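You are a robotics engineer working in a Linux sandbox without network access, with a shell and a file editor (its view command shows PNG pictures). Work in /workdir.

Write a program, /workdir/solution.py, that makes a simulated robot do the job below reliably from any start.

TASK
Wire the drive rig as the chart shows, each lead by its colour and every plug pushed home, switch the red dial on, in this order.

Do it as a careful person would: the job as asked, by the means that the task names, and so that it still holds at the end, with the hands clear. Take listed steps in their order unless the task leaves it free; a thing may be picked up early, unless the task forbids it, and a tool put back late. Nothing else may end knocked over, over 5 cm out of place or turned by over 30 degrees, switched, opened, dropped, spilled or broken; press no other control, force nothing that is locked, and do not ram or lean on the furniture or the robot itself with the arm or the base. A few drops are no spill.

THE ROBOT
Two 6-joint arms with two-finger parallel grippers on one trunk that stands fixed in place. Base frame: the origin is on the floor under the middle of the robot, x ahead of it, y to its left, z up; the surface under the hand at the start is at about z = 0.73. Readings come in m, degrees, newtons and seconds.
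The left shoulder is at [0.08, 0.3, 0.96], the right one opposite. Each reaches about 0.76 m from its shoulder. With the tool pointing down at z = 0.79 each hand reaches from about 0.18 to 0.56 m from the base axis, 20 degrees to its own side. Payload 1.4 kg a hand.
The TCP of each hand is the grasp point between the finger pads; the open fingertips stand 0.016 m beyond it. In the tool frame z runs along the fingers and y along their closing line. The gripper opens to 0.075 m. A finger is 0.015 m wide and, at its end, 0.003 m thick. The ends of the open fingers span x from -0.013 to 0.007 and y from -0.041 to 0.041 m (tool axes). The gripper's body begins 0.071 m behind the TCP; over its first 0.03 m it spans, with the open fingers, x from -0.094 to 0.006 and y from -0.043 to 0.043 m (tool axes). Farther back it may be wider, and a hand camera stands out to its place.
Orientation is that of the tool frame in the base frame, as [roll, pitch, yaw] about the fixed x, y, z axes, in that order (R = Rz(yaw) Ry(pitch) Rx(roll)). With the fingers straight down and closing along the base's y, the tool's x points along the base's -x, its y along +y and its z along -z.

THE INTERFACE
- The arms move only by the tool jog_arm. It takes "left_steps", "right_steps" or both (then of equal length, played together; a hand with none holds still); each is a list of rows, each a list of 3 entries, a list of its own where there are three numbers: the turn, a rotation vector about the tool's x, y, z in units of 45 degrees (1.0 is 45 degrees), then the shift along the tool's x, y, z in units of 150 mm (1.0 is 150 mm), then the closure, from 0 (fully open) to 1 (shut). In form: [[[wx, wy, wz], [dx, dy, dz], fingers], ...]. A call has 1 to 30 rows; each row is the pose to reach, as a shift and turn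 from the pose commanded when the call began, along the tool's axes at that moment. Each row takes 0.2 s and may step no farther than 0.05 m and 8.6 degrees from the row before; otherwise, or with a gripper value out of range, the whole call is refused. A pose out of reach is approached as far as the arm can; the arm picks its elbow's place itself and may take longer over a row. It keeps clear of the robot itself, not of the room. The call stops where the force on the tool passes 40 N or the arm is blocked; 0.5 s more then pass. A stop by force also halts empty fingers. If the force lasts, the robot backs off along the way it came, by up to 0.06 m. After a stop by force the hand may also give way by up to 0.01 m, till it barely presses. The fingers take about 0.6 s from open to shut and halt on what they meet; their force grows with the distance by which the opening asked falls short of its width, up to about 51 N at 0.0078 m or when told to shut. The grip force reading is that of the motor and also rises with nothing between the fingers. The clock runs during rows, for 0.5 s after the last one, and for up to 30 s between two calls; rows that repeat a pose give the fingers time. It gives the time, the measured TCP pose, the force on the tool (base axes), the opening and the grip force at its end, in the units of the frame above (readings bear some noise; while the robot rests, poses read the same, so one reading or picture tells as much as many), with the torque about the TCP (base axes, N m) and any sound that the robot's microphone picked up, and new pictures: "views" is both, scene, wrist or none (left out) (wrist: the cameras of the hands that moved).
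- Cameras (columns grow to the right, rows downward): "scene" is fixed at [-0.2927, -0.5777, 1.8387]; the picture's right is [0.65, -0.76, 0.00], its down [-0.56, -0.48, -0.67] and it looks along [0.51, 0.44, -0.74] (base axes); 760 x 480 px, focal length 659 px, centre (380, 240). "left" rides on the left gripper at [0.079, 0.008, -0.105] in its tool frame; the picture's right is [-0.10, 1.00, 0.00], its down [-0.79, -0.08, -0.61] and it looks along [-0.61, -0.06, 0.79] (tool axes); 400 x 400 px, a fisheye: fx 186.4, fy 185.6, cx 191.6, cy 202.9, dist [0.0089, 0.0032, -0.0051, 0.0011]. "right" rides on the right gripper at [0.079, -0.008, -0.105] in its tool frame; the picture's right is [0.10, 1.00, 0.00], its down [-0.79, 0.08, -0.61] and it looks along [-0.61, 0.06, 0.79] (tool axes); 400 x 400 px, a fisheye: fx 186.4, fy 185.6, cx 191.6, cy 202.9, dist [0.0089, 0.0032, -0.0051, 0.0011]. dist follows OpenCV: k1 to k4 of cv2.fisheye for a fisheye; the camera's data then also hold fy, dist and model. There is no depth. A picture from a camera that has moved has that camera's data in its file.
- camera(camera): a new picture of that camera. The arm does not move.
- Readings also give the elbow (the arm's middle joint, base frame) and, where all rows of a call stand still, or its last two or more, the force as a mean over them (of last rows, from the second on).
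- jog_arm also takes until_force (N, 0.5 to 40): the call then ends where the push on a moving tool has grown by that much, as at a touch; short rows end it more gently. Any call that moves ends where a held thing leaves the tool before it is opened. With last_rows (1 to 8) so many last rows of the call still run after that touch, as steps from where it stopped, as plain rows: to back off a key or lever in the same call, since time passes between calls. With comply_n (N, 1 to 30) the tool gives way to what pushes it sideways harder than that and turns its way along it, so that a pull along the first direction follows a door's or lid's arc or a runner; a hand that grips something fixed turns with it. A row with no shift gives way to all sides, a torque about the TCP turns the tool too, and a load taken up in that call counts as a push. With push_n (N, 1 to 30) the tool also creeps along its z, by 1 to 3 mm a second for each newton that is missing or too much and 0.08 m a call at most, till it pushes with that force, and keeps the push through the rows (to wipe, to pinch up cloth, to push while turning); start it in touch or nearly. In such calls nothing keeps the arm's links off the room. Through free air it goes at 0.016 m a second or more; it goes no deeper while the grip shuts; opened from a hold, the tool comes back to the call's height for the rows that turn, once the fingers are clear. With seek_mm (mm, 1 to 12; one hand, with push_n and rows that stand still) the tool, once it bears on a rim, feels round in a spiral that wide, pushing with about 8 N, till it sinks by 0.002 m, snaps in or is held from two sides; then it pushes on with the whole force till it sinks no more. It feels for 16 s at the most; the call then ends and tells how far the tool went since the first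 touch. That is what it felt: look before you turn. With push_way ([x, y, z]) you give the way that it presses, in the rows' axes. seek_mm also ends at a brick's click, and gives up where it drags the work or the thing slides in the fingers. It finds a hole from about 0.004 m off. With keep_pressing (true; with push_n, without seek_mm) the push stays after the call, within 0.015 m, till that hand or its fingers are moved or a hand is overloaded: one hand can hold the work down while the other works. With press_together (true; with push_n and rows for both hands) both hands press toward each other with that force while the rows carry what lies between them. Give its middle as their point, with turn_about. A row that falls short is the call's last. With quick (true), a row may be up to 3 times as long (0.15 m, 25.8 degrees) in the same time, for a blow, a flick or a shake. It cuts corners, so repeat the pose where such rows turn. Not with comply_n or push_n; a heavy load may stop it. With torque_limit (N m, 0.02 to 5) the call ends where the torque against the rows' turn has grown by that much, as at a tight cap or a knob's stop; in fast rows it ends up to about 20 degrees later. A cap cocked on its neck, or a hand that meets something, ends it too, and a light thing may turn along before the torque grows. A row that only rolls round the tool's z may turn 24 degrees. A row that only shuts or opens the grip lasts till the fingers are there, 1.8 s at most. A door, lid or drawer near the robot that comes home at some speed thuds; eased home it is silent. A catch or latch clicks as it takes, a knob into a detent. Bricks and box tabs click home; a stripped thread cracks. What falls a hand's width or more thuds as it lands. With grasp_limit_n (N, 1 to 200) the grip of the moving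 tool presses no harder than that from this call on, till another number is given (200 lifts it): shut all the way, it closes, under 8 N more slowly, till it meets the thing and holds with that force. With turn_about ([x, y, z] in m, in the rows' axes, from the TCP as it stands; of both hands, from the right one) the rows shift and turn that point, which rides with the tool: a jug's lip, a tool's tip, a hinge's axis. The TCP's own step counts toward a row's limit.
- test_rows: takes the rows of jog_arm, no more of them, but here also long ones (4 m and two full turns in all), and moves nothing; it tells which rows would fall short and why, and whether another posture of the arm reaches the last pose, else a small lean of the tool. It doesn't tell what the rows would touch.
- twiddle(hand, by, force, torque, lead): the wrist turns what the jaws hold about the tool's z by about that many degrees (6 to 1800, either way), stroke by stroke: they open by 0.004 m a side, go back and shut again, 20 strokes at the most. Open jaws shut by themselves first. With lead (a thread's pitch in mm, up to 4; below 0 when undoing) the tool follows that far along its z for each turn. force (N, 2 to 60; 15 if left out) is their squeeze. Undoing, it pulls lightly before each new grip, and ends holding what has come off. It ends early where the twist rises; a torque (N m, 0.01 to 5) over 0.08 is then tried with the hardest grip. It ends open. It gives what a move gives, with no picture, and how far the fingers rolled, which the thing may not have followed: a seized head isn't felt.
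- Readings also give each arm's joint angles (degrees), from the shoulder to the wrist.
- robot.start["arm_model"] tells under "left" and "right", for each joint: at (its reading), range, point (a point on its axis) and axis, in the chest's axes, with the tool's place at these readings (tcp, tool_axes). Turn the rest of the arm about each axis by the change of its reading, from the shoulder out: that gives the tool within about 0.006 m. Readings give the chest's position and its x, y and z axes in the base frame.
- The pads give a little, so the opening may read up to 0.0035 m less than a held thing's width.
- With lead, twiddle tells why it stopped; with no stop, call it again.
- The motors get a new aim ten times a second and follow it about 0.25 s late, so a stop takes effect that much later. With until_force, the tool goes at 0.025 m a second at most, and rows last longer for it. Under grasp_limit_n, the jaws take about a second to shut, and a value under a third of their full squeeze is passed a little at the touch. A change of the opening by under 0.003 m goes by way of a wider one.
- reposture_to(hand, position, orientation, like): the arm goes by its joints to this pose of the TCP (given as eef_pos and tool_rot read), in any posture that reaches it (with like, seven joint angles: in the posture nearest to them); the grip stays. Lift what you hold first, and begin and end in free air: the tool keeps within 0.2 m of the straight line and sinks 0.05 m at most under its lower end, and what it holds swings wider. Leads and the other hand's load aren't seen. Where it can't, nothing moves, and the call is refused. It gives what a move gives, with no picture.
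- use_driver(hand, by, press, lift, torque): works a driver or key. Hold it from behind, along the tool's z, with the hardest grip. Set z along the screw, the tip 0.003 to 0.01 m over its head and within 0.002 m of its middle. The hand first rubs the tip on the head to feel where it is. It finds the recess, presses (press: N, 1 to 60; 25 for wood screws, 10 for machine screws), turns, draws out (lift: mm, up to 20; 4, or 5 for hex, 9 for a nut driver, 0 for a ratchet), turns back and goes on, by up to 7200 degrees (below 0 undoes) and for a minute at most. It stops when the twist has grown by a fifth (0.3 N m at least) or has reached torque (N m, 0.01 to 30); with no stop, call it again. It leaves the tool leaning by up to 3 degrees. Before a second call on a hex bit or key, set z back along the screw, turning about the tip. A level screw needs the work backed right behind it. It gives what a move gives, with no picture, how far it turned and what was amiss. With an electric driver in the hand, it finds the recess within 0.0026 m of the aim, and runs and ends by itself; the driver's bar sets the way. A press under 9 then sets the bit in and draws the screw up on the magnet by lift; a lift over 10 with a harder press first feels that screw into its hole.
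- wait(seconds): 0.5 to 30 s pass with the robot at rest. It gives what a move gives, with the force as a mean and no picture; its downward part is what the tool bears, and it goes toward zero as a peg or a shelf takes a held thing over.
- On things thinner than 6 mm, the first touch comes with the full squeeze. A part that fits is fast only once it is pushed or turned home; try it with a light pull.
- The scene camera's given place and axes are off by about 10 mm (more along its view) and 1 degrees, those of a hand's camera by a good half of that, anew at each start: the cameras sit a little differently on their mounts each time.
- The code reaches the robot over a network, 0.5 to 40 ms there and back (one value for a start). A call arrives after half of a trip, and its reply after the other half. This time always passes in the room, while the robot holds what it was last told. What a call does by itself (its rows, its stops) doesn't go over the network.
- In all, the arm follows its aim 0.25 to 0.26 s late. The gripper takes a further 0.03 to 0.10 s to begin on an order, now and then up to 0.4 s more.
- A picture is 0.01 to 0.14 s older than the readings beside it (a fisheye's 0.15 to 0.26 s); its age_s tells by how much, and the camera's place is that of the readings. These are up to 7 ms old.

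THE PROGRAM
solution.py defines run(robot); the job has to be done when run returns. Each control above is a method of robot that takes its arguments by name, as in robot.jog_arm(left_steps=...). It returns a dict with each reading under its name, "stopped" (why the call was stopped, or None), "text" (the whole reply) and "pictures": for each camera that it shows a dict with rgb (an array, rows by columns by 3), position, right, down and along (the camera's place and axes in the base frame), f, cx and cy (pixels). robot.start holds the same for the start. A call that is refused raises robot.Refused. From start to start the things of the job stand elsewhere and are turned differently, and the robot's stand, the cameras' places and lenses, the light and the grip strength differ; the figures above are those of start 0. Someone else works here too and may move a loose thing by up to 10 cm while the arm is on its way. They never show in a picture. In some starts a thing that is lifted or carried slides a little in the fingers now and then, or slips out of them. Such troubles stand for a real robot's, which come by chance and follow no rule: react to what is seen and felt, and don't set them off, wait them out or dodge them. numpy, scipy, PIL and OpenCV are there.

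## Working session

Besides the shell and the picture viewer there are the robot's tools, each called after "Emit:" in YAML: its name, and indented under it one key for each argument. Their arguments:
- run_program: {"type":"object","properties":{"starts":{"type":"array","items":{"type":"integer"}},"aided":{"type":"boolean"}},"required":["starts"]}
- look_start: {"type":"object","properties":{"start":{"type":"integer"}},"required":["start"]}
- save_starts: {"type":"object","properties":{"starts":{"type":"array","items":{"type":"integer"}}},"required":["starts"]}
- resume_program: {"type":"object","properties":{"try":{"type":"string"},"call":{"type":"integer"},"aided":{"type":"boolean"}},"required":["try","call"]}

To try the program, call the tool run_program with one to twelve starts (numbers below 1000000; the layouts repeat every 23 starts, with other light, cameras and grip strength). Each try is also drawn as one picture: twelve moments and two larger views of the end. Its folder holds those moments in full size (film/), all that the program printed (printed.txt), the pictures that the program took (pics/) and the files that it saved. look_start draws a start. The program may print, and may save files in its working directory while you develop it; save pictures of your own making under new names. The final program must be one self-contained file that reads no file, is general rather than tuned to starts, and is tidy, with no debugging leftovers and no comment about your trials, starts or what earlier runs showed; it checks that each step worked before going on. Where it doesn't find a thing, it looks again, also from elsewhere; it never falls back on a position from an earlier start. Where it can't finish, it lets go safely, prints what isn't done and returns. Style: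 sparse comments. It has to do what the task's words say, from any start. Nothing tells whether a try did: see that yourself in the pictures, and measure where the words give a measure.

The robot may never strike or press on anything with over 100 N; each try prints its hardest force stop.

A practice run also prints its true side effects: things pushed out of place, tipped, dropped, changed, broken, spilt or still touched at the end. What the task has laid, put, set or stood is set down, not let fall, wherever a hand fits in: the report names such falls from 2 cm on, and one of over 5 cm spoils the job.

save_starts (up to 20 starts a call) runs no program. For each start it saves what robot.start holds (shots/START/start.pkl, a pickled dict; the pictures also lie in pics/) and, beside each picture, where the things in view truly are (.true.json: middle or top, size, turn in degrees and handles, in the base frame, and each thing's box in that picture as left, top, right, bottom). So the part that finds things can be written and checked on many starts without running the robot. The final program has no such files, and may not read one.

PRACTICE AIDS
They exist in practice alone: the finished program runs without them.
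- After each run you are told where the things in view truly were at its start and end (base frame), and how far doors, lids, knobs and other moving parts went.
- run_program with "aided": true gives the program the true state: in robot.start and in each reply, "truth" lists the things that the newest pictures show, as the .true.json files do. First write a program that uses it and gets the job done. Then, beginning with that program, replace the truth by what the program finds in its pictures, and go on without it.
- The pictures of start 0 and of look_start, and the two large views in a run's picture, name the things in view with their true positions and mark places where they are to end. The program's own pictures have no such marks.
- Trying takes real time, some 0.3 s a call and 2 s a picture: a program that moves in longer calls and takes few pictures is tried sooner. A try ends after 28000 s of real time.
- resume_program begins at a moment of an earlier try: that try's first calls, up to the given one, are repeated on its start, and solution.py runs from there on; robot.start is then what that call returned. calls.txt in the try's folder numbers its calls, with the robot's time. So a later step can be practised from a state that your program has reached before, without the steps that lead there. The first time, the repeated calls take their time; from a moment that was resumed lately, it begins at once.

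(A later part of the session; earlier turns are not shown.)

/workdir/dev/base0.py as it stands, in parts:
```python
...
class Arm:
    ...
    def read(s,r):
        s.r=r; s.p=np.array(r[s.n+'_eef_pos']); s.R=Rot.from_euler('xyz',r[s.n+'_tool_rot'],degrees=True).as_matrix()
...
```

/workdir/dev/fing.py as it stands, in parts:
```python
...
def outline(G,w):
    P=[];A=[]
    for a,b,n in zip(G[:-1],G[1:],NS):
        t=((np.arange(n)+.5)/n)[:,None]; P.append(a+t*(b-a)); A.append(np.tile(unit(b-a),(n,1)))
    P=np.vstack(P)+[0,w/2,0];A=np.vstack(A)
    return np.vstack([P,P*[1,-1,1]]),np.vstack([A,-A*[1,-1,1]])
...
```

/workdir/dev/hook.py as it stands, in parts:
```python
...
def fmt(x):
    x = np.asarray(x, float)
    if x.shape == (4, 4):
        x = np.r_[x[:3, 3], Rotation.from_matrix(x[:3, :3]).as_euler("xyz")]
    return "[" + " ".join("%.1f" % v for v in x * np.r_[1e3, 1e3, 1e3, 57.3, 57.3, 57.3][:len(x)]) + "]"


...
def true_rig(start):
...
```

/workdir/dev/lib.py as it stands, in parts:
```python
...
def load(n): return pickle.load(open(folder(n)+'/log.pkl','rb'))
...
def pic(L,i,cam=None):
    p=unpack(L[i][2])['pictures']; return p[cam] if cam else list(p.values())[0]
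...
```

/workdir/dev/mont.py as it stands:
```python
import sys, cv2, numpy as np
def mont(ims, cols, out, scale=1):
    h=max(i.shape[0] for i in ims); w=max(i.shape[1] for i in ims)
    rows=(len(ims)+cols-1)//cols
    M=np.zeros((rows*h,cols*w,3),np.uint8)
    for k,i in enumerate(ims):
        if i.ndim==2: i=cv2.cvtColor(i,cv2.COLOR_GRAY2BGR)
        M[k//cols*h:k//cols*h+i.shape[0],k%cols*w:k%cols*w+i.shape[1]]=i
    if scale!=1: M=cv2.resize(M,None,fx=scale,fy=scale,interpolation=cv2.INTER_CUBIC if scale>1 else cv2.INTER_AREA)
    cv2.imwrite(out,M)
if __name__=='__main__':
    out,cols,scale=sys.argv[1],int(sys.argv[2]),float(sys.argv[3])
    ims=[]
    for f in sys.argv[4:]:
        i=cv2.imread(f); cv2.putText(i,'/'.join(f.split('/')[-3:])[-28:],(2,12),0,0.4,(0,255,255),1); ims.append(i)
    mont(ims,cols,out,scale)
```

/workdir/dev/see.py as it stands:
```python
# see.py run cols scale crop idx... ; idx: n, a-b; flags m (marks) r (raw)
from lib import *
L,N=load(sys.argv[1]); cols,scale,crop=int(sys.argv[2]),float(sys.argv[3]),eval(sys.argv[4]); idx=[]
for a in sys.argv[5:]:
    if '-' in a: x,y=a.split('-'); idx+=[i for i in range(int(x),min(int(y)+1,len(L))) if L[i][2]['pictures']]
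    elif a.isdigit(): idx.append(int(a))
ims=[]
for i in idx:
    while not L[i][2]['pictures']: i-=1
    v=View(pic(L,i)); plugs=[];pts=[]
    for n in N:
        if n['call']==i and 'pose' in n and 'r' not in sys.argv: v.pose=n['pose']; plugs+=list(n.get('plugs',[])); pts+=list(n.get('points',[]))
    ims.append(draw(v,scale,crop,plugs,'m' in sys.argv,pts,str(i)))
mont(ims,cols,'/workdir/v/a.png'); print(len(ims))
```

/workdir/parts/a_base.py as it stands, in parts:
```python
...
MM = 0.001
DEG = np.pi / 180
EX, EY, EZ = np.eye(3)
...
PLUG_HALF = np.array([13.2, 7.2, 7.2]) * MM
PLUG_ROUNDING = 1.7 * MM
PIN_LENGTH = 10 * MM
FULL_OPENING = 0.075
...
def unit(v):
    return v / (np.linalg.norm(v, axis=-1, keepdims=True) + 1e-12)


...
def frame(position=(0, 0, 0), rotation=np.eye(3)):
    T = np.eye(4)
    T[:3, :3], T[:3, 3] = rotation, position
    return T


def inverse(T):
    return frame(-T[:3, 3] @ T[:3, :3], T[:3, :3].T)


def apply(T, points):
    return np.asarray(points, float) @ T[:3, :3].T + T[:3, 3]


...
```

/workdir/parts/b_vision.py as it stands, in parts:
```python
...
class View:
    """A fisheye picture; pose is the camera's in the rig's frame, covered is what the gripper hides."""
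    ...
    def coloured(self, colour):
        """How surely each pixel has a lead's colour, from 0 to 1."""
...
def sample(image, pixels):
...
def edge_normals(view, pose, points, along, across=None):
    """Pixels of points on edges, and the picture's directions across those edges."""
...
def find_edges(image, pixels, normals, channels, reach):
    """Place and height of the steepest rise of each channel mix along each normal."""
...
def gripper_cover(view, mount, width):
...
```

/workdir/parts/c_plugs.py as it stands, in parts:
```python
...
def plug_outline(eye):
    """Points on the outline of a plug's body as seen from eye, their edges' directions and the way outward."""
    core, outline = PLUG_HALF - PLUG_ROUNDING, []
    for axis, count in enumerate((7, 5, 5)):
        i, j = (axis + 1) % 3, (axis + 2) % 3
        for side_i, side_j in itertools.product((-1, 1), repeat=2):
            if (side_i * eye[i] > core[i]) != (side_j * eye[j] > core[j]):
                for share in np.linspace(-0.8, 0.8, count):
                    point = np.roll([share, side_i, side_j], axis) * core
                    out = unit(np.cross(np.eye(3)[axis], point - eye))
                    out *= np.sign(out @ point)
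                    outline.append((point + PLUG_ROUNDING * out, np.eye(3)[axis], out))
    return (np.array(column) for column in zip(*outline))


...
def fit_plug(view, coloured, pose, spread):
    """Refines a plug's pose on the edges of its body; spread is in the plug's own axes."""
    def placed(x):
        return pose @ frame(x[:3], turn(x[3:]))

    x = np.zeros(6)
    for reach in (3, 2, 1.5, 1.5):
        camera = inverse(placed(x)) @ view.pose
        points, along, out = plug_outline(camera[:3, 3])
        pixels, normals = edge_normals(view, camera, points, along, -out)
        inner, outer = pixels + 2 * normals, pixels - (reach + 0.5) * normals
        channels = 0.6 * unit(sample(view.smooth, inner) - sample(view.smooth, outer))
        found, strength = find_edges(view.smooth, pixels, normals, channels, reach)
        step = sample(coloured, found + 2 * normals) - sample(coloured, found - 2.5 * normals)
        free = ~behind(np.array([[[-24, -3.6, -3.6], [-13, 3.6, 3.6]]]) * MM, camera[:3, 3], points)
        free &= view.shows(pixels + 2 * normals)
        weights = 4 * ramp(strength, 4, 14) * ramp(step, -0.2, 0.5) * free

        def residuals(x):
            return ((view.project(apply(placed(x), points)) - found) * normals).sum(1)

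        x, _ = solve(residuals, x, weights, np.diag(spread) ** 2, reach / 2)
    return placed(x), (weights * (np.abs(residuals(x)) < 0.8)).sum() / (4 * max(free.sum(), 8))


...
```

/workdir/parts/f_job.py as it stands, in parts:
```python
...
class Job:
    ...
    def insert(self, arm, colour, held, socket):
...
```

```bash
cd /workdir; for r in 012 013; do grep "plan\|clear\|TROUBLE\|pushed\|REPLY s" runs/${r}_*/trace.txt | cut -c1-130; done
```

```text
runs/012_start0/trace.txt:12 clear yellow [-57.6 169.3 7.5 0.4 0.1 0.3] -> [-60.0 197.3 7.5 0.0 0.0 0.0] left 0
runs/012_start0/trace.txt:28 clear green [-58.5 34.4 7.4 0.4 -0.6 3.2] -> [-60.0 6.4 7.5 0.0 0.0 0.0] left 0
runs/012_start0/trace.txt:44 plan white cost 6.15 [-58.2 -169.7 7.4 -5.6 -0.2 -0.6] -> [-60.0 45.0 7.5 0.0 0.0 0.0] right 0
runs/012_start0/trace.txt:61 plan white cost 4.07 [-58.5 -233.2 7.5 -0.8 0.1 -1.6] -> [-100.0 -65.0 7.5 0.0 0.0 0.0] right 0
runs/012_start0/trace.txt:63 TROUBLE the white plug is not where it was
runs/012_start0/trace.txt:63 plan white cost 4.07 [-61.2 -215.4 7.5 0.3 -0.4 -54.8] -> [-100.0 -65.0 7.5 0.0 0.0 0.0] right 0
runs/012_start0/trace.txt:79 plan white cost 2.16 [-58.8 45.3 7.5 0.6 -0.2 29.7] -> [-13.2 165.0 33.2 0.0 0.0 0.0] left 0
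runs/012_start0/trace.txt:106 pushed 0 heard: snap [-13.0 165.3 32.8 -0.3 -1.3 -0.1]
runs/012_start0/trace.txt:111 plan white cost 1.00 [-98.1 -64.8 7.5 0.8 0.0 -0.8] -> [-13.2 54.0 33.2 0.0 0.0 0.0] right 0
runs/012_start0/trace.txt:114 TROUBLE the white plug is not where it was
runs/012_start0/trace.txt:114 plan white cost 1.00 [-96.3 -55.0 7.5 -1.7 -0.3 -46.9] -> [-13.2 54.0 33.2 0.0 0.0 0.0] left 0
runs/012_start0/trace.txt:142 pushed 0  [-21.7 50.8 35.1 0.8 1.8 -0.4]
runs/012_start0/trace.txt:160 pushed 1  [-21.4 52.1 36.0 0.8 -0.8 -0.7]
runs/012_start0/trace.txt:178 pushed 2  [-15.9 53.8 33.8 0.2 2.4 -1.2]
runs/012_start0/trace.txt:196 pushed 3  [-21.0 52.7 36.1 -0.3 0.7 -1.3]
runs/012_start0/trace.txt:210 pushed 4  [-13.6 53.9 32.4 -0.2 0.9 -0.9]
runs/012_start1/trace.txt:12 clear yellow [-58.6 169.5 7.5 1.8 0.3 5.7] -> [-60.0 133.5 7.5 0.0 0.0 0.0] left 0
runs/012_start1/trace.txt:29 clear green [-58.8 35.2 7.5 -1.3 -0.1 0.7] -> [-60.0 7.2 7.5 0.0 0.0 0.0] left 0
runs/012_start1/trace.txt:45 plan white cost 6.00 [-58.0 -169.7 7.5 -0.0 0.6 -11.9] -> [-60.0 45.0 7.5 0.0 0.0 0.0] left 0
runs/012_start1/trace.txt:61 plan white cost 4.11 [-58.4 -233.5 7.4 -0.1 0.2 0.2] -> [-100.0 -65.0 7.5 0.0 0.0 0.0] right 0
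runs/012_start1/trace.txt:64 TROUBLE the white plug is not where it was
runs/012_start1/trace.txt:64 plan white cost 4.11 [-61.3 -216.7 7.5 0.3 -0.1 -54.3] -> [-100.0 -65.0 7.5 0.0 0.0 0.0] right 0
runs/012_start1/trace.txt:80 plan white cost 2.17 [-60.8 46.2 7.4 0.0 0.2 30.3] -> [-13.2 165.0 33.2 0.0 0.0 0.0] left 0
runs/012_start1/trace.txt:107 pushed 0 heard: snap [-13.5 165.8 33.2 0.7 0.2 -0.3]
runs/012_start1/trace.txt:112 plan white cost 1.00 [-96.9 -65.0 7.5 -0.3 0.2 -0.3] -> [-13.2 54.0 33.2 0.0 0.0 0.0] left 0
runs/012_start1/trace.txt:114 TROUBLE the white plug is not where it was
runs/012_start1/trace.txt:114 plan white cost 1.00 [-93.7 -56.2 7.5 -0.3 -0.5 -48.2] -> [-13.2 54.0 33.2 0.0 0.0 0.0] left 0
runs/012_start1/trace.txt:139 pushed 0 heard: snap [-13.3 54.2 32.8 0.9 -0.2 0.4]
runs/012_start1/trace.txt:144 clear orange [-58.6 -34.9 7.4 -0.8 0.4 -1.2] -> [-60.0 -70.9 7.5 0.0 0.0 0.0] left 0
runs/012_start1/trace.txt:160 plan yellow cost 7.46 [-59.7 134.2 7.4 0.7 0.3 -2.8] -> [-60.0 -35.0 7.5 0.0 0.0 0.0] left 0
runs/012_start1/trace.txt:176 plan yellow cost 5.67 [-58.7 233.2 7.4 1.6 0.5 0.5] -> [-60.0 140.0 7.5 0.0 0.0 0.0] left 0
runs/012_start1/trace.txt:178 TROUBLE the yellow plug is not where it was
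runs/012_start1/trace.txt:178 plan yellow cost 6.31 [-55.3 230.0 7.5 -0.6 -0.1 36.0] -> [-100.0 75.0 7.5 0.0 0.0 0.0] left 0
runs/012_start1/trace.txt:195 plan yellow cost 3.00 [-57.4 -35.9 7.5 0.1 0.4 -38.5] -> [-60.0 -150.0 7.5 0.0 0.0 0.0] right 0
runs/012_start1/trace.txt:212 plan yellow cost 2.00 [-84.5 69.5 7.6 0.7 0.1 -40.8] -> [-13.2 -18.0 33.2 0.0 0.0 0.0] left 0
runs/012_start1/trace.txt:215 TROUBLE the yellow plug is not where it was
runs/012_start1/trace.txt:215 plan yellow cost 2.00 [-25.6 47.9 7.5 0.2 0.4 -28.2] -> [-13.2 -18.0 33.2 0.0 0.0 0.0] left 0
runs/012_start1/trace.txt:224 REPLY stopped in row 1 (left hand): the force on the tool passed its limit at 40 N (the readings are
runs/012_start1/trace.txt:230 TROUBLE the fingers did not close well on the yellow plug
runs/012_start1/trace.txt:230 plan yellow cost 2.00 [-16.1 55.3 7.6 2.3 0.0 -13.7] -> [-13.2 -18.0 33.2 0.0 0.0 0.0] left 0
runs/012_start1/trace.txt:239 REPLY stopped in row 1 (left hand): the force on the tool passed its limit at 40 N (the readings are
runs/012_start1/trace.txt:258 pushed 0  [-31.1 -18.9 32.8 0.7 2.6 -0.9]
runs/012_start1/trace.txt:276 pushed 1  [-30.8 -18.6 32.7 0.5 2.9 -1.0]
runs/012_start1/trace.txt:294 pushed 2  [-30.8 -18.7 32.6 0.8 3.3 -0.6]
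runs/012_start1/trace.txt:312 pushed 3  [-30.8 -17.9 32.2 1.4 1.9 -0.9]
runs/012_start1/trace.txt:330 pushed 4  [-30.7 -17.7 33.2 1.2 3.8 -0.6]grep: runs/013_*/trace.txt: No such file or directory
```

```bash
cd /workdir && python dev/see.py 012_start1 4 1.0 None 61 64 80 114 144 176 178 195 212 215 230 245 r; awk '$1>=114' runs/012_start0/trace.txt | grep -v "^ \|settle" | cut -c1-160 | head -60;  awk '$1>=125 && $1<145' runs/012_start0/trace.txt | grep settle
```

```text
12
114   locate right [0.5 -1.1 0.1 0.0 -0.1 -0.1] sd [0.4 0.3 0.6 0.1 0.3 0.1] q 0.83
114 TROUBLE the white plug is not where it was
114 plan white cost 1.00 [-96.3 -55.0 7.5 -1.7 -0.3 -46.9] -> [-13.2 54.0 33.2 0.0 0.0 0.0] left 0
117   locate left [0.1 -0.5 0.1 -0.0 -0.2 0.4] sd [0.4 0.3 0.3 0.1 0.2 0.1] q 0.90
117 hover [-97.2 -56.6 7.5 1.2 -0.3 -45.8]
119   locate left [0.2 0.3 -0.0 -0.1 -0.0 0.3] sd [0.4 0.3 0.3 0.1 0.2 0.2] q 0.87
119 near [-97.2 -56.9 7.7 1.4 -0.8 -44.3] 0.96
124   locate left [0.6 -0.3 -0.1 -0.0 0.0 0.1] sd [0.5 0.5 0.5 0.1 0.3 0.3] q 0.85
124 gripped 0.0143 [-96.7 -56.9 7.9 1.2 -0.9 -46.4] held [-1.3 0.3 13.4 -179.9 -26.3 -177.6] 0.75 ERR [1.3 -0.8 -0.1] true yaw -45 pitch 1
126   locate left [-0.5 -0.2 0.1 0.0 0.1 -0.2] sd [0.2 0.2 0.3 0.0 0.3 0.1] q 0.90
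126 hold 0.0143 [-37.8 56.4 34.1 0.3 -0.6 -0.7] slid [0.1 -0.0 0.6 -0.1 -0.9 -0.7] 0.72 ERR [1.4 0.9 0.1] true yaw 2 pitch 2
131   locate left [-0.0 -0.2 -0.4 0.0 0.1 -0.0] sd [0.2 0.2 0.2 0.0 0.3 0.1] q 0.89
131 hold 0.0143 [-27.5 54.2 30.5 -0.3 0.4 -0.2] slid [0.0 0.1 -0.2 -0.3 0.2 -0.4] 0.57 ERR [0.8 0.9 -0.5] true yaw 3 pitch 2
135   locate left [0.6 1.2 -0.1 0.0 0.0 0.3] sd [0.2 0.2 0.2 0.0 0.3 0.1] q 0.89
135 hold 0.0141 [-26.2 54.8 32.7 0.3 1.6 0.3] slid [0.0 -0.3 -0.4 0.4 1.6 -0.0] 0.43 ERR [1.1 0.5 -0.3] true yaw 3 pitch 2
139   locate left [0.3 0.5 0.1 -0.0 -0.0 0.0] sd [0.2 0.2 0.2 0.0 0.3 0.1] q 0.89
139 hold 0.0141 [-26.9 55.2 33.2 0.3 0.8 0.5] slid [0.0 0.1 -0.0 0.1 1.3 0.5] 0.57 ERR [1.4 -0.1 -0.8] true yaw 3 pitch 0
142   locate left [-1.7 -2.2 0.8 0.2 -0.2 -0.2] sd [0.2 0.2 0.2 0.0 0.3 0.1] q 0.87
142 hold 0.0141 [-21.7 50.8 34.4 0.8 2.4 0.1] slid [-0.0 -0.0 -0.7 -0.0 0.5 0.5] 0.45 ERR [0.7 -0.3 -0.6] true yaw 2 pitch 1
142 pushed 0  [-21.7 50.8 35.1 0.8 1.8 -0.4]
144   locate left [1.4 2.3 -0.8 -0.1 0.1 0.2] sd [0.1 0.2 0.3 0.0 0.3 0.1] q 0.90
144 hold 0.0141 [-30.8 58.8 27.7 -0.2 1.7 0.3] slid [0.0 0.3 -0.2 -0.4 0.7 0.0] 0.60 ERR [1.4 0.5 -1.3] true yaw 3 pitch 0
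149   locate left [-0.0 0.0 -0.1 -0.0 0.1 0.0] sd [0.2 0.2 0.2 0.0 0.3 0.1] q 0.89
149 hold 0.0141 [-27.2 53.6 33.9 0.1 -1.8 0.4] slid [0.0 -0.3 -0.2 0.2 -1.8 0.2] 0.57 ERR [1.1 0.3 -1.1] true yaw 3 pitch -2
153   locate left [-0.9 -1.9 0.2 -0.0 0.0 -0.3] sd [0.2 0.2 0.2 0.0 0.3 0.1] q 0.88
153 hold 0.0141 [-27.7 52.2 33.8 -0.4 1.9 -0.7] slid [0.1 0.3 0.2 -0.1 1.7 -0.5] 0.72 ERR [1.7 0.9 -0.2] true yaw 2 pitch 0
157   locate left [0.8 1.8 -0.3 0.1 -0.0 0.2] sd [0.2 0.2 0.2 0.0 0.3 0.1] q 0.89
157 hold 0.0141 [-27.2 56.4 31.5 0.4 -1.5 0.3] slid [0.0 -0.3 0.1 0.3 -1.5 0.1] 0.48 ERR [1.0 0.2 -0.5] true yaw 3 pitch -1
160   locate left [-1.6 -1.8 0.3 -0.1 0.1 -0.4] sd [0.2 0.2 0.2 0.0 0.3 0.1] q 0.90
160 hold 0.0141 [-21.4 52.0 35.3 0.8 -0.9 -0.6] slid [-0.0 -0.1 -0.7 0.0 -0.1 0.1] 0.47 ERR [0.9 -0.1 -1.7] true yaw 2 pitch -1
160 pushed 1  [-21.4 52.1 36.0 0.8 -0.8 -0.7]
162   locate left [1.3 1.5 -0.0 0.1 -0.1 0.4] sd [0.1 0.2 0.3 0.0 0.3 0.1] q 0.91
162 hold 0.0141 [-30.2 57.6 28.5 0.5 1.1 -0.3] slid [0.0 0.2 -0.2 -0.1 0.9 -0.4] 0.60 ERR [1.0 0.3 -0.5] true yaw 3 pitch 0
167   locate left [-0.2 -0.3 -0.5 -0.1 -0.0 -0.1] sd [0.2 0.2 0.2 0.0 0.3 0.1] q 0.89
167 hold 0.0141 [-26.2 52.5 34.0 -0.2 -1.7 0.4] slid [0.0 -0.3 -0.3 0.1 -1.4 0.4] 0.55 ERR [1.1 0.2 -1.0] true yaw 4 pitch -1
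171   locate left [-0.6 -1.3 0.2 -0.1 -0.1 -0.2] sd [0.2 0.2 0.2 0.0 0.3 0.1] q 0.89
171 hold 0.0141 [-26.2 52.0 36.7 -0.4 -2.0 0.2] slid [0.1 0.0 0.1 -0.0 -1.5 0.2] 0.69 ERR [1.2 -0.3 -1.3] true yaw 3 pitch 0
175   locate left [0.1 0.0 0.2 0.0 0.0 -0.0] sd [0.2 0.2 0.2 0.0 0.3 0.1] q 0.88
175 hold 0.0141 [-27.3 54.2 32.9 -0.3 1.7 -0.7] slid [0.1 0.2 0.2 -0.2 1.7 -0.5] 0.72 ERR [1.9 -0.1 -1.1] true yaw 3 pitch 2
178   locate left [-0.5 0.5 -0.2 0.1 0.0 -0.0] sd [0.1 0.2 0.2 0.0 0.3 0.1] q 0.88
178 hold 0.0141 [-16.0 53.0 33.3 0.2 1.2 -1.4] slid [-0.1 -0.7 -0.5 -0.0 -1.2 -0.2] 0.37 ERR [1.3 0.1 -1.7] true yaw 2 pitch 3
178 pushed 2  [-15.9 53.8 33.8 0.2 2.4 -1.2]
180   locate left [1.7 1.2 -0.2 -0.1 -0.1 0.3] sd [0.1 0.2 0.2 0.0 0.3 0.1] q 0.89
180 hold 0.0141 [-16.1 52.5 31.5 -1.1 -3.1 0.7] slid [-0.0 -0.4 -0.5 0.1 -0.7 -0.1] 0.41 ERR [1.2 -0.4 -1.5] true yaw 4 pitch -2
185   locate left [-0.9 -0.6 0.6 0.1 0.0 -0.1] sd [0.2 0.2 0.2 0.0 0.3 0.1] q 0.88
185 hold 0.0141 [-30.8 53.9 34.7 0.3 0.9 0.1] slid [0.1 0.2 0.4 0.1 0.1 0.3] 0.55 ERR [1.5 0.6 -1.3] true yaw 4 pitch 2
189   locate left [-0.6 -1.1 -0.2 -0.1 0.1 -0.1] sd [0.2 0.2 0.2 0.0 0.3 0.1] q 0.89
189 hold 0.0141 [-27.7 52.5 33.6 0.3 1.7 -0.2] slid [0.1 0.1 -0.1 0.3 1.7 0.2] 0.59 ERR [1.7 0.2 -1.4] true yaw 3 pitch 1
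193   locate left [0.3 1.1 -0.3 0.1 -0.1 0.1] sd [0.2 0.2 0.2 0.0 0.3 0.1] q 0.89
193 hold 0.0141 [-26.9 56.5 32.1 -0.2 -0.6 -0.1] slid [0.1 0.2 0.0 -0.4 -0.4 -0.4] 0.74 ERR [1.4 0.2 -0.9] true yaw 4 pitch -1
196   locate left [-1.5 -1.7 1.4 0.0 0.0 -0.2] sd [0.2 0.2 0.2 0.0 0.3 0.1] q 0.88
196 hold 0.0141 [-21.0 52.3 35.4 -0.2 0.0 -1.0] slid [-0.0 -0.3 -0.7 0.1 -0.6 0.3] 0.53 ERR [1.3 -0.8 -0.6] true yaw 3 pitch 1
196 pushed 3  [-21.0 52.7 36.1 -0.3 0.7 -1.3]
198   locate left [2.2 2.4 -1.2 0.0 0.1 0.4] sd [0.1 0.2 0.3 0.0 0.3 0.1] q 0.90
198 hold 0.0141 [-29.6 58.9 27.5 -0.0 2.6 0.3] slid [0.0 0.1 -0.3 -0.3 2.0 0.1] 0.60 ERR [1.6 0.6 -1.5] true yaw 4 pitch 1
203   locate left [-0.4 -0.3 0.1 -0.1 0.1 -0.1] sd [0.2 0.2 0.2 0.0 0.3 0.1] q 0.90
203 hold 0.0141 [-27.6 52.8 34.1 0.0 -2.5 0.4] slid [0.0 -0.3 -0.0 0.1 -2.5 0.5] 0.63 ERR [1.7 0.5 -0.9] true yaw 3 pitch -2
207   locate left [-0.2 -0.6 0.1 -0.1 -0.1 -0.1] sd [0.2 0.2 0.2 0.0 0.3 0.1] q 0.89
207 hold 0.0141 [-26.9 53.6 33.9 -0.4 1.1 -0.4] slid [0.1 0.3 0.1 -0.3 1.3 -0.2] 0.75 ERR [1.4 0.4 -1.1] true yaw 3 pitch 0
210   locate left [-1.4 -1.1 -0.2 0.1 -0.1 -0.2] sd [0.1 0.2 0.2 0.0 0.3 0.1] q 0.88
127   settle [1.6 -0.5 -1.2 0.0 0.4 0.1]
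128   settle [-0.4 0.2 1.2 -0.1 -0.2 0.1]
129   settle [-0.3 0.1 1.3 -0.2 -0.3 0.1]
131   settle [0.2 -0.2 2.5 0.3 -0.4 0.1]
132   settle [0.7 0.2 1.0 0.2 -0.2 0.2]
133   settle [1.6 -1.1 0.8 -0.2 -0.4 -0.1]
135   settle [-1.3 -0.6 -0.1 -0.2 -1.6 -0.3]
136   settle [-1.1 -0.4 -0.5 0.1 -0.4 -0.1]
137   settle [-1.0 -0.1 -0.5 0.1 -0.4 -0.0]
```

View /workdir/v/a.png

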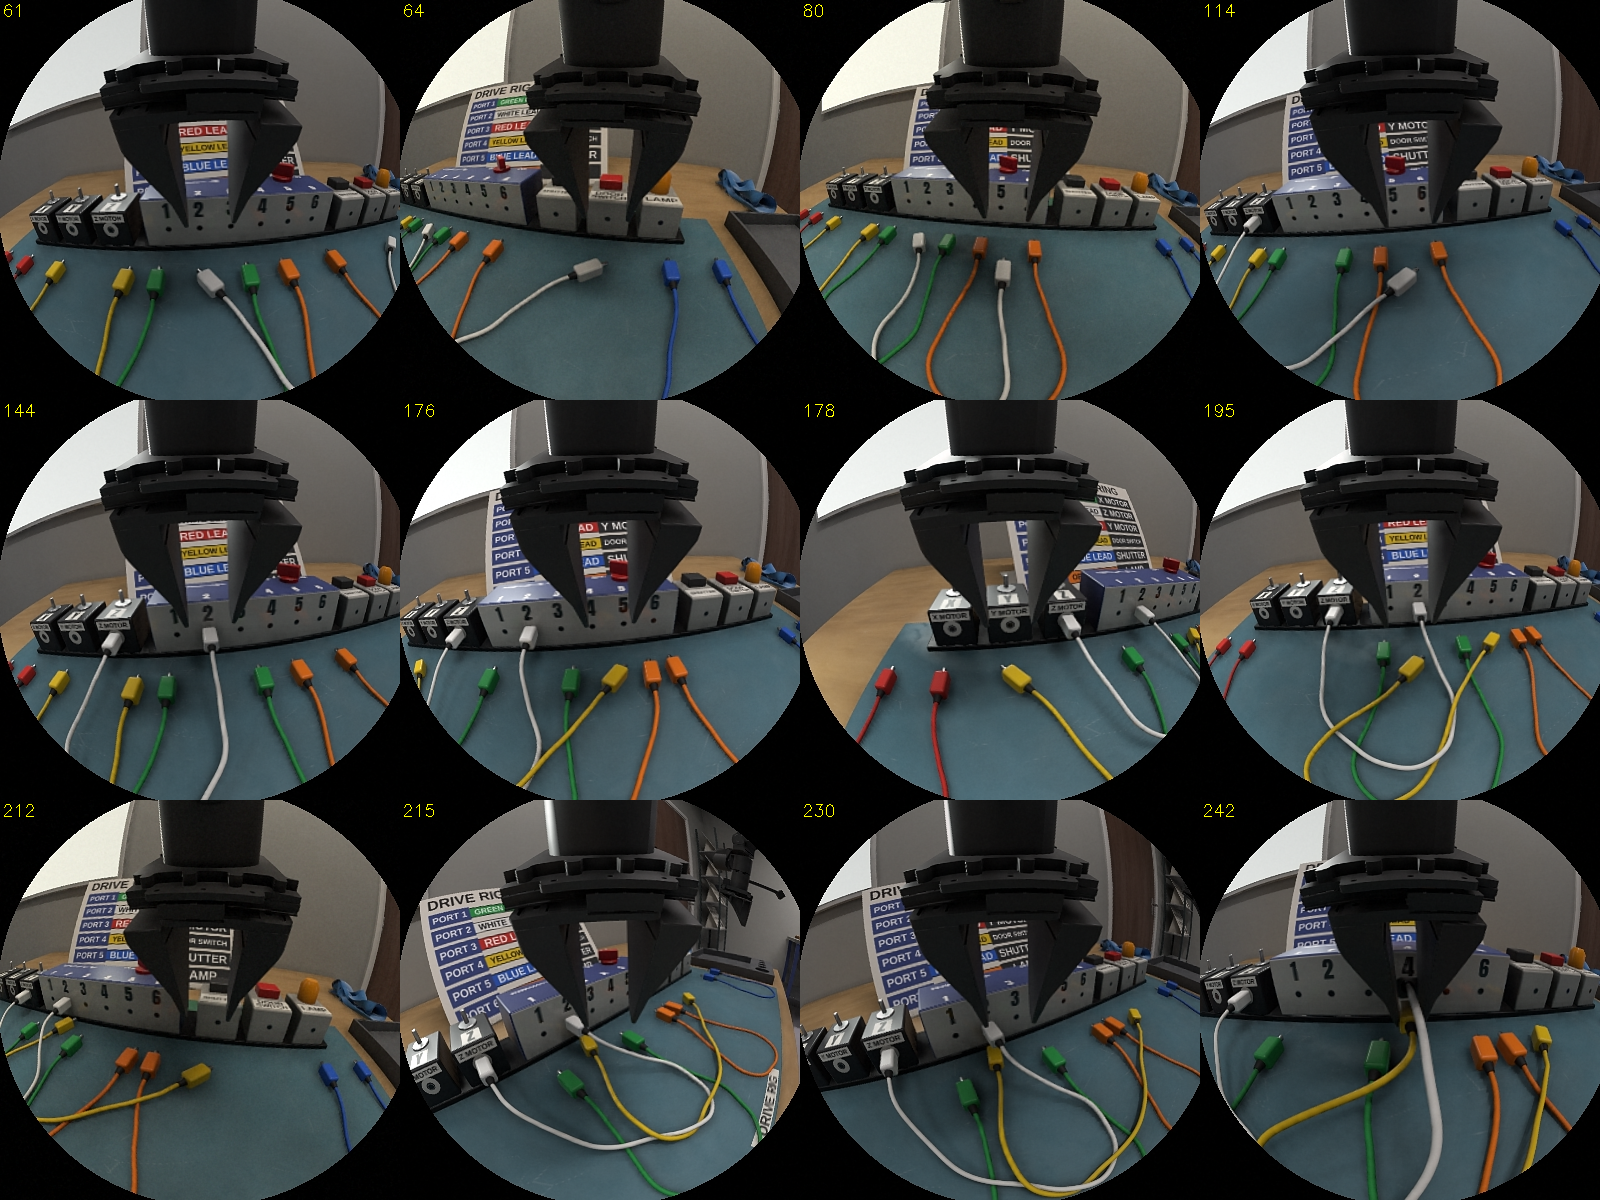

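```bash
cd /workdir && cat > /tmp/a.py <<'EOF'
import sys; sys.path.insert(0,'/workdir/dev')
from lib import *
L,N=load('012_start0'); rig=true_rig(L[0][2])
for i in list(range(104,108))+list(range(176,186))+list(range(207,212)):
    r=L[i][2]
    print(i,L[i][0],r['t'],r['left_force'],[l for l in r['text'].split('\n') if 'heard' in l],[(fmt(apply(inverse(rig),t['centre'])),t['yaw'],t['tilt']) for t in r.get('truth') or [] if t['name']=='white plug'], len(L[i][1].get('left_steps',[])))
print(L[105][2].keys())
EOF
python /tmp/a.py; python dev/see.py 012_start0 4 5 "(160,165,240,245)" 124 126 139 210
```

```text
104 jog_arm 119.4 [-2.1, 0.7, -1.0] [] [('[-22.5 165.2 33.0]', 92.0, 91), ('[-98.0 -56.0 8.0]', 47.0, 90)] 4
105 jog_arm 122.9 [-2.5, 1.0, 0.9] ['heard: snap'] [('[-13.5 164.9 33.0]', 92.0, 92), ('[-98.0 -56.0 8.0]', 46.0, 89)] 15
4Traceback (most recent call last):
  File "/tmp/a.py", line 6, in <module>
    print(i,L[i][0],r['t'],r['left_force'],[l for l in r['text'].split('\n') if 'heard' in l],[(fmt(apply(inverse(rig),t['centre'])),t['yaw'],t['tilt']) for t in r.get('truth') or [] if t['name']=='white plug'], len(L[i][1].get('left_steps',[])))
                    ~^^^^^
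KeyError: 't'
```

View /workdir/v/a.png

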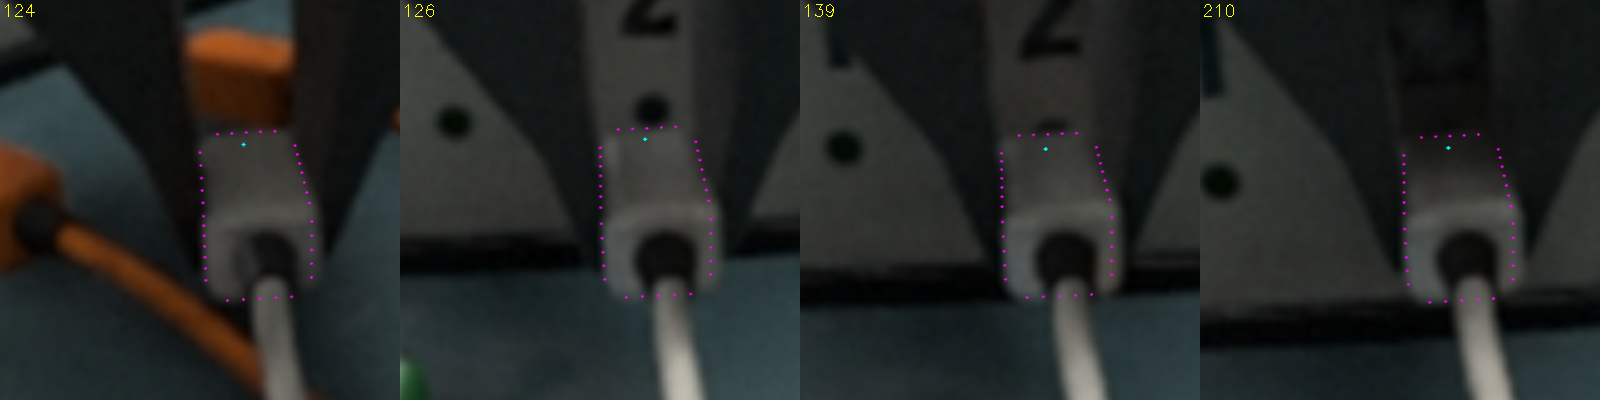

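```bash
cd /workdir && cat > /tmp/a.py <<'EOF'
import sys; sys.path.insert(0,'/workdir/dev')
from lib import *
L,N=load('012_start0'); rig=true_rig(L[0][2])
for i in list(range(176,186))+list(range(207,212)):
    r=L[i][2]
    if L[i][0]!='camera': print(i,r['t'],r['left_force'],[l for l in r['text'].split('\n') if 'heard' in l],[(fmt(apply(inverse(rig),t['centre'])),t['yaw'],t['tilt']) for t in r.get('truth') or [] if t['name']=='white plug'], len(L[i][1].get('left_steps',[])))
print(L[105][2].keys()); print(L[106][2].keys(), L[106][2]['text'])
EOF
python /tmp/a.py
```

```text
176 193.2 [-2.1, 0.8, -0.8] [] [('[-13.5 164.9 33.0]', 92.0, 91), ('[-22.3 54.1 33.0]', 94.0, 87)] 4
177 196.7 [3.1, -2.3, -0.8] [] [('[-13.5 164.9 33.0]', 92.0, 91), ('[-17.3 53.0 35.0]', 93.0, 87)] 15
179 198.5 [6.3, -2.7, -4.7] [] [('[-13.5 164.9 33.0]', 92.0, 91), ('[-17.3 53.0 33.0]', 95.0, 92)] 6
181 199.5 [1.8, 1.9, -4.4] [] [('[-13.5 164.9 33.0]', 92.0, 91), ('[-17.3 53.0 33.0]', 95.0, 91)] 2
182 200.4 [1.8, -1.3, -1.4] [] [('[-13.5 164.9 33.0]', 92.0, 91), ('[-35.2 57.4 34.0]', 95.0, 87)] 2
183 201.3 [1.0, -0.9, -0.4] [] [('[-13.5 164.9 33.0]', 92.0, 91), ('[-34.3 55.4 34.0]', 95.0, 88)] 2
184 202.2 [-1.2, 0.6, -0.2] [] [('[-13.5 164.9 33.0]', 92.0, 91), ('[-32.3 53.4 36.0]', 95.0, 88)] 2
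208 222.4 [-2.0, 1.5, 0.1] [] [('[-13.5 164.9 33.0]', 92.0, 91), ('[-22.3 53.1 34.0]', 94.0, 90)] 4
209 225.9 [-4.7, 2.5, -0.9] [] [('[-13.5 164.9 33.0]', 92.0, 91), ('[-15.3 52.9 34.0]', 93.0, 90)] 15
211 227.7 [6.6, -1.9, -3.7] [] [('[-13.5 164.9 33.0]', 92.0, 91), ('[-15.3 52.9 33.0]', 95.0, 93)] 6
dict_keys(['stopped', 'text', 't', 'left_eef_pos', 'left_tool_rot', 'left_force', 'left_moment', 'left_gripper_width', 'left_finger_force', 'left_joint angles', 'left_elbow', 'right_eef_pos', 'right_tool_rot', 'right_force', 'right_moment', 'right_gripper_width', 'right_finger_force', 'right_joint angles', 'right_elbow', "left joints allow a turn about the tool's z of", 'chest position', 'chest axes', 'heard', 'truth', 'pictures'])
dict_keys(['stopped', 'text', 'taken', 'truth', 'pictures']) taken
```

```bash
cd /workdir && python - <<'EOF'
p='parts/c_plugs.py'; s=open(p).read()
s=s.replace('''    return (np.array(column) for column in zip(*outline))
''','''    if unit(eye)[0] < -0.72:
        for angle in np.arctan2(eye[2], eye[1]) + np.linspace(-85, 85, 9) * DEG:
            radial = np.array([0, np.cos(angle), np.sin(angle)])
            outline.append((SLEEVE_RADIUS * radial - PLUG_HALF * EX, np.cross(EX, radial), -radial))
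    return (np.array(column) for column in zip(*outline))
''').replace("[[[-24, -3.6, -3.6], [-13, 3.6, 3.6]]]","[[[-30, -3.4, -3.4], [-16, 3.4, 3.4]]]")
open(p,'w').write(s)
p='parts/a_base.py'; s=open(p).read()
s=s.replace("PIN_LENGTH =","SLEEVE_RADIUS = 4.1 * MM\nPIN_LENGTH =")
open(p,'w').write(s)
EOF
cat > /tmp/a.py <<'EOF'
import sys; sys.path.insert(0,'/workdir/dev')
from lib import *
np.set_printoptions(precision=2)
PY=dict(red=(.367,.303),yellow=(.233,.169),green=(.099,.035),orange=(-.035,-.099),white=(-.169,-.233),blue=(-.303,-.367))
from collections import defaultdict
S=defaultdict(list);E=defaultdict(list)
for run in ('011_start0','012_start0','012_start1'):
    L,N=load(run)
    for n in N:
        if 'tool' not in n or n['call']>60: continue
        v=View(pic(L,n['call'])); v.pose=n['pose']; v.covered=gripper_cover(v,n['mount'],n['width'])
        for c,ys in PY.items():
            for y in ys:
                p=frame([-.0585,y,.0073]); d=np.linalg.norm(p[:3,3]-v.pose[:3,3])
                if d>.2: continue
                col=v.coloured(c)
                p2,f=fit_plug(v,col,p,np.r_[1*MM,1*MM,.2*MM,.3*DEG,.3*DEG,1*DEG])
                if f<.55: continue
                cam=inverse(p2)@v.pose; P,A,O=plug_outline(cam[:3,3]); px,nr=edge_normals(v,cam,P,A,-O)
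                ch=0.6*unit(sample(v.smooth,px+2*nr)-sample(v.smooth,px-2*nr)); fo,st=find_edges(v.smooth,px,nr,ch,1.5)
                r=-((fo-px)*nr).sum(1)*d/186*1e3
                low=v.pose[2,3]<.125
                E[c,low].append(np.r_[(p2[:3,3]-p[:3,3])*1e3,f])
                for k in range(len(P)):
                    g='sleeve' if np.hypot(*P[k,1:])<.0045 and abs(A[k]).max()<.9999 else 'xyz'[abs(A[k]).argmax()]+('' if abs(A[k,0])>.9 else '+' if P[k,0]>0 else '-')
                    if st[k]>8: S[g,low].append(r[k])
for k in sorted(S): print(k,len(S[k]),'%.2f %.2f'%(np.median(S[k]),np.std(S[k])))
for k in sorted(E): print(k,len(E[k]),np.median(E[k],0),np.std(E[k],0))
EOF
python /tmp/a.py
```

```text
('sleeve', np.True_) 378 0.02 0.35
('x', np.False_) 313 -0.03 0.32
('x', np.True_) 1217 -0.04 0.33
('y+', np.False_) 125 0.12 0.49
('y+', np.True_) 436 0.17 0.27
('y-', np.False_) 39 0.25 0.34
('y-', np.True_) 321 0.15 0.47
('z+', np.False_) 109 -0.26 0.50
('z+', np.True_) 387 -0.04 0.36
('z-', np.False_) 129 -0.05 0.30
('z-', np.True_) 389 0.07 0.45
('blue', np.True_) 5 [-0.16 -0.28  0.04  0.88] [0.19 0.09 0.05 0.09]
('green', np.False_) 8 [-0.21  0.08 -0.02  0.78] [0.22 0.08 0.01 0.12]
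('green', np.True_) 22 [-0.19 -0.1   0.    0.82] [0.37 0.41 0.05 0.14]
('orange', np.False_) 5 [ 0.34 -0.21  0.01  0.76] [0.25 0.21 0.02 0.08]
('orange', np.True_) 27 [ 0.26 -0.24  0.06  0.94] [0.34 0.59 0.07 0.05]
('red', np.True_) 8 [-0.    0.49  0.03  0.98] [0.31 0.46 0.04 0.01]
('white', np.False_) 4 [0.18 0.05 0.   0.9 ] [0.14 0.33 0.02 0.11]
('white', np.True_) 12 [0.24 0.08 0.05 0.83] [0.33 0.59 0.03 0.11]
('yellow', np.False_) 8 [0.36 0.31 0.02 0.93] [0.24 0.13 0.02 0.1 ]
('yellow', np.True_) 15 [ 0.07  0.29 -0.    0.89] [0.37 0.29 0.04 0.11]
```

```bash
cd /workdir && ls runs && wc -l parts/* && grep -n "SLEEVE" parts/*.py && sed -n 45,175p parts/d_arm.py
```

```text
003_start2
004_start2
005_start5
006_start3
007_start0
008_start0
009_start0
010_start0
011_start0
012_start0
012_start1
  116 parts/a_base.py
  280 parts/b_vision.py
  115 parts/c_plugs.py
  180 parts/d_arm.py
  301 parts/f_job.py
  992 total
parts/a_base.py:27:SLEEVE_RADIUS = 4.1 * MM
parts/c_plugs.py:18:            outline.append((SLEEVE_RADIUS * radial - PLUG_HALF * EX, np.cross(EX, radial), -radial))

class Arm:
    """Moves a hand to true poses in the rig's frame, and learns from its pictures how far the readings are off."""

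    FAULTS = np.r_[[0.025] * 6, 0.012, 0.012, 0.004, 0.006, 0.006, 0.02, [0.002] * 3, [0.01] * 3, 0.03, 0.03]
    STIFFNESS = np.array([80, 80, 80, 10, 10, 10])
    PLAY = np.diag(np.r_[[1.2 * MM] * 3, [0.4 * DEG] * 3]) ** 2

    def __init__(self, robot, name):
        start = robot.start
        self.robot, self.name, self.side = robot, name, 1 if name == "left" else -1
        self.chain = Chain(start["arm_model"][name], frame(start["chest position"], np.array(start["chest axes"]).T))
        self.heard = ""
        self.note(start)
        self.aim, self.opening = self.read, FULL_OPENING
        self.mount = inverse(self.read) @ View(start["pictures"][name]).given
        self.assume(np.eye(4))

    def assume(self, rig):
        self.rig = rig
        self.faults, self.doubt = np.zeros(len(self.FAULTS)), np.diag(self.FAULTS) ** 2
        self.leftover, self.seen_from = np.zeros(6), self.angles

    def note(self, reply):
        name = self.name
        rotation = Rotation.from_euler("xyz", reply[name + "_tool_rot"], degrees=True).as_matrix()
        self.read = frame(reply[name + "_eef_pos"], rotation)
        self.angles = np.radians(reply[name + "_joint angles"])[self.chain.used]
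        self.width = reply[name + "_gripper_width"]
        self.force = np.array(reply[name + "_force"], float)
        self.stopped = reply["stopped"]
        self.heard += " ".join(line for line in reply["text"].splitlines() if line.startswith("heard"))

    def error(self, angles):
        nearness = np.exp(-((angles - self.seen_from) ** 2).sum() / 0.4 ** 2)
        return self.chain.influence(angles) @ self.faults + nearness * self.leftover

    @property
    def tool(self):
        return inverse(self.rig) @ nudged(self.read, self.error(self.angles))

    def reading_for(self, tool):
        """What the hand reads when it truly is at tool."""
        angles = self.angles
        for _ in range(3):
            read = nudged(self.rig @ tool, -self.error(angles))
            angles = self.chain.backward(read, angles)[0]
        return read

    def reaches(self, tool):
        angles = self.chain.home
        for _ in range(2):
            read = nudged(self.rig @ tool, -self.error(angles))
            farther = shifted(read, 0.012 * unit((read[:3, 3] - self.chain.points[0]) * [1, 1, 0]))
            angles, reached = self.chain.backward(farther, angles, 4 * DEG)
        return reached

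    def jog(self, aims, pace=0.025, hold=0, **options):
        """Plays a path of commanded poses in the base frame."""
        path = [self.aim]
        for aim in aims:
            step, begin = difference(aim, path[-1]), path[-1]
            count = int(max(np.linalg.norm(step[:3]) / pace, np.linalg.norm(step[3:]) / (6 * DEG))) + 1
            path += [nudged(begin, step * k / count) for k in range(1, count + 1)]
        path = path[1:] + path[-1:] * hold
        closure = float(np.clip(1 - self.opening / FULL_OPENING, 0, 1))
        for first in range(0, len(path), 30):
            part = path[first:first + 30]
            rows = [[(turn_vector(step[:3, :3]) / (45 * DEG)).tolist(), (step[:3, 3] / 0.15).tolist(), closure]
                    for step in inverse(self.aim) @ part]
            self.note(self.robot.jog_arm(**{self.name + "_steps": rows}, **options))
            self.aim = part[-1]
            if self.stopped:
                self.aim = self.read
                return False
        return True

    def move(self, *tools, **options):
        return self.jog([self.reading_for(tool) for tool in tools], **options)

    def settle(self, tool, tolerance=0.5 * MM, tries=5):
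        """Corrects the command till the soft joints have come to the pose."""
        for _ in range(tries):
            miss = difference(self.reading_for(tool), self.read)
            trace("  settle", fmt(miss))  # DEV
            if np.abs(miss * [1, 1, 1, 0.03, 0.03, 0.03]).max() < tolerance:
                return True
            self.jog([nudged(self.aim, 0.8 * miss)], hold=1)
        return False

    def loaded(self, aim, force, point):
        """The command under which the soft joints stay at aim while they press with force at point."""
        angles = self.chain.backward(aim, self.angles)[0]
        tool, jacobian, _ = self.chain.forward(angles)
        wrench = np.array([force, np.cross(point - self.tool[:3, 3], force)]) @ self.rig[:3, :3].T
        bent = self.chain.forward(angles + jacobian.T @ wrench.ravel() / self.STIFFNESS)[0]
        return nudged(aim, difference(bent, tool))

    def grip(self, opening):
        self.opening = opening
        self.jog([], hold=2)

    def picture(self):
        data = self.robot.camera(camera=self.name)["pictures"][self.name]
        return self.prepare(View(data))

    def prepare(self, view):
        view.covered = gripper_cover(view, self.mount, self.width)
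        view.pose = self.tool @ self.mount
        return view

    def locate(self, view, clutter=()):
        """Finds the hand's true pose from the rig in a picture; clutter are plugs in front of the rig."""
        influence, tool = self.chain.influence(self.angles), self.tool
        to_rig = np.kron(np.eye(2), self.rig[:3, :3].T)
        spread = to_rig @ (influence @ self.doubt @ influence.T + 2 * self.PLAY) @ to_rig.T
        hidden = cv2.dilate(view.covered, np.ones((7, 7), np.uint8))
        for plug in clutter:
            hidden |= plug_cover(view, plug, tool @ self.mount, 3 * MM)
        result = match_rig(view, tool, self.mount, spread, hidden, False)
        if result[2] < 0.75:
            result = max(result, match_rig(view, tool, self.mount, 2 * spread, hidden, True), key=lambda r: r[2])
        correction, covariance, view.quality = result
        trace("  locate", self.name, fmt(correction), "sd", fmt(np.sqrt(np.diag(covariance))), "q %.2f" % view.quality)  # DEV
        if view.quality > GOOD_MATCH:
            error = difference(self.rig @ nudged(tool, correction), self.read)
            noise = 4 * to_rig.T @ covariance @ to_rig + self.PLAY
            gain = self.doubt @ influence.T @ np.linalg.inv(influence @ self.doubt @ influence.T + noise)
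            self.faults = self.faults + gain @ (error - influence @ self.faults)
            self.doubt = self.doubt - gain @ influence @ self.doubt
            self.doubt = (self.doubt + self.doubt.T) / 2
```

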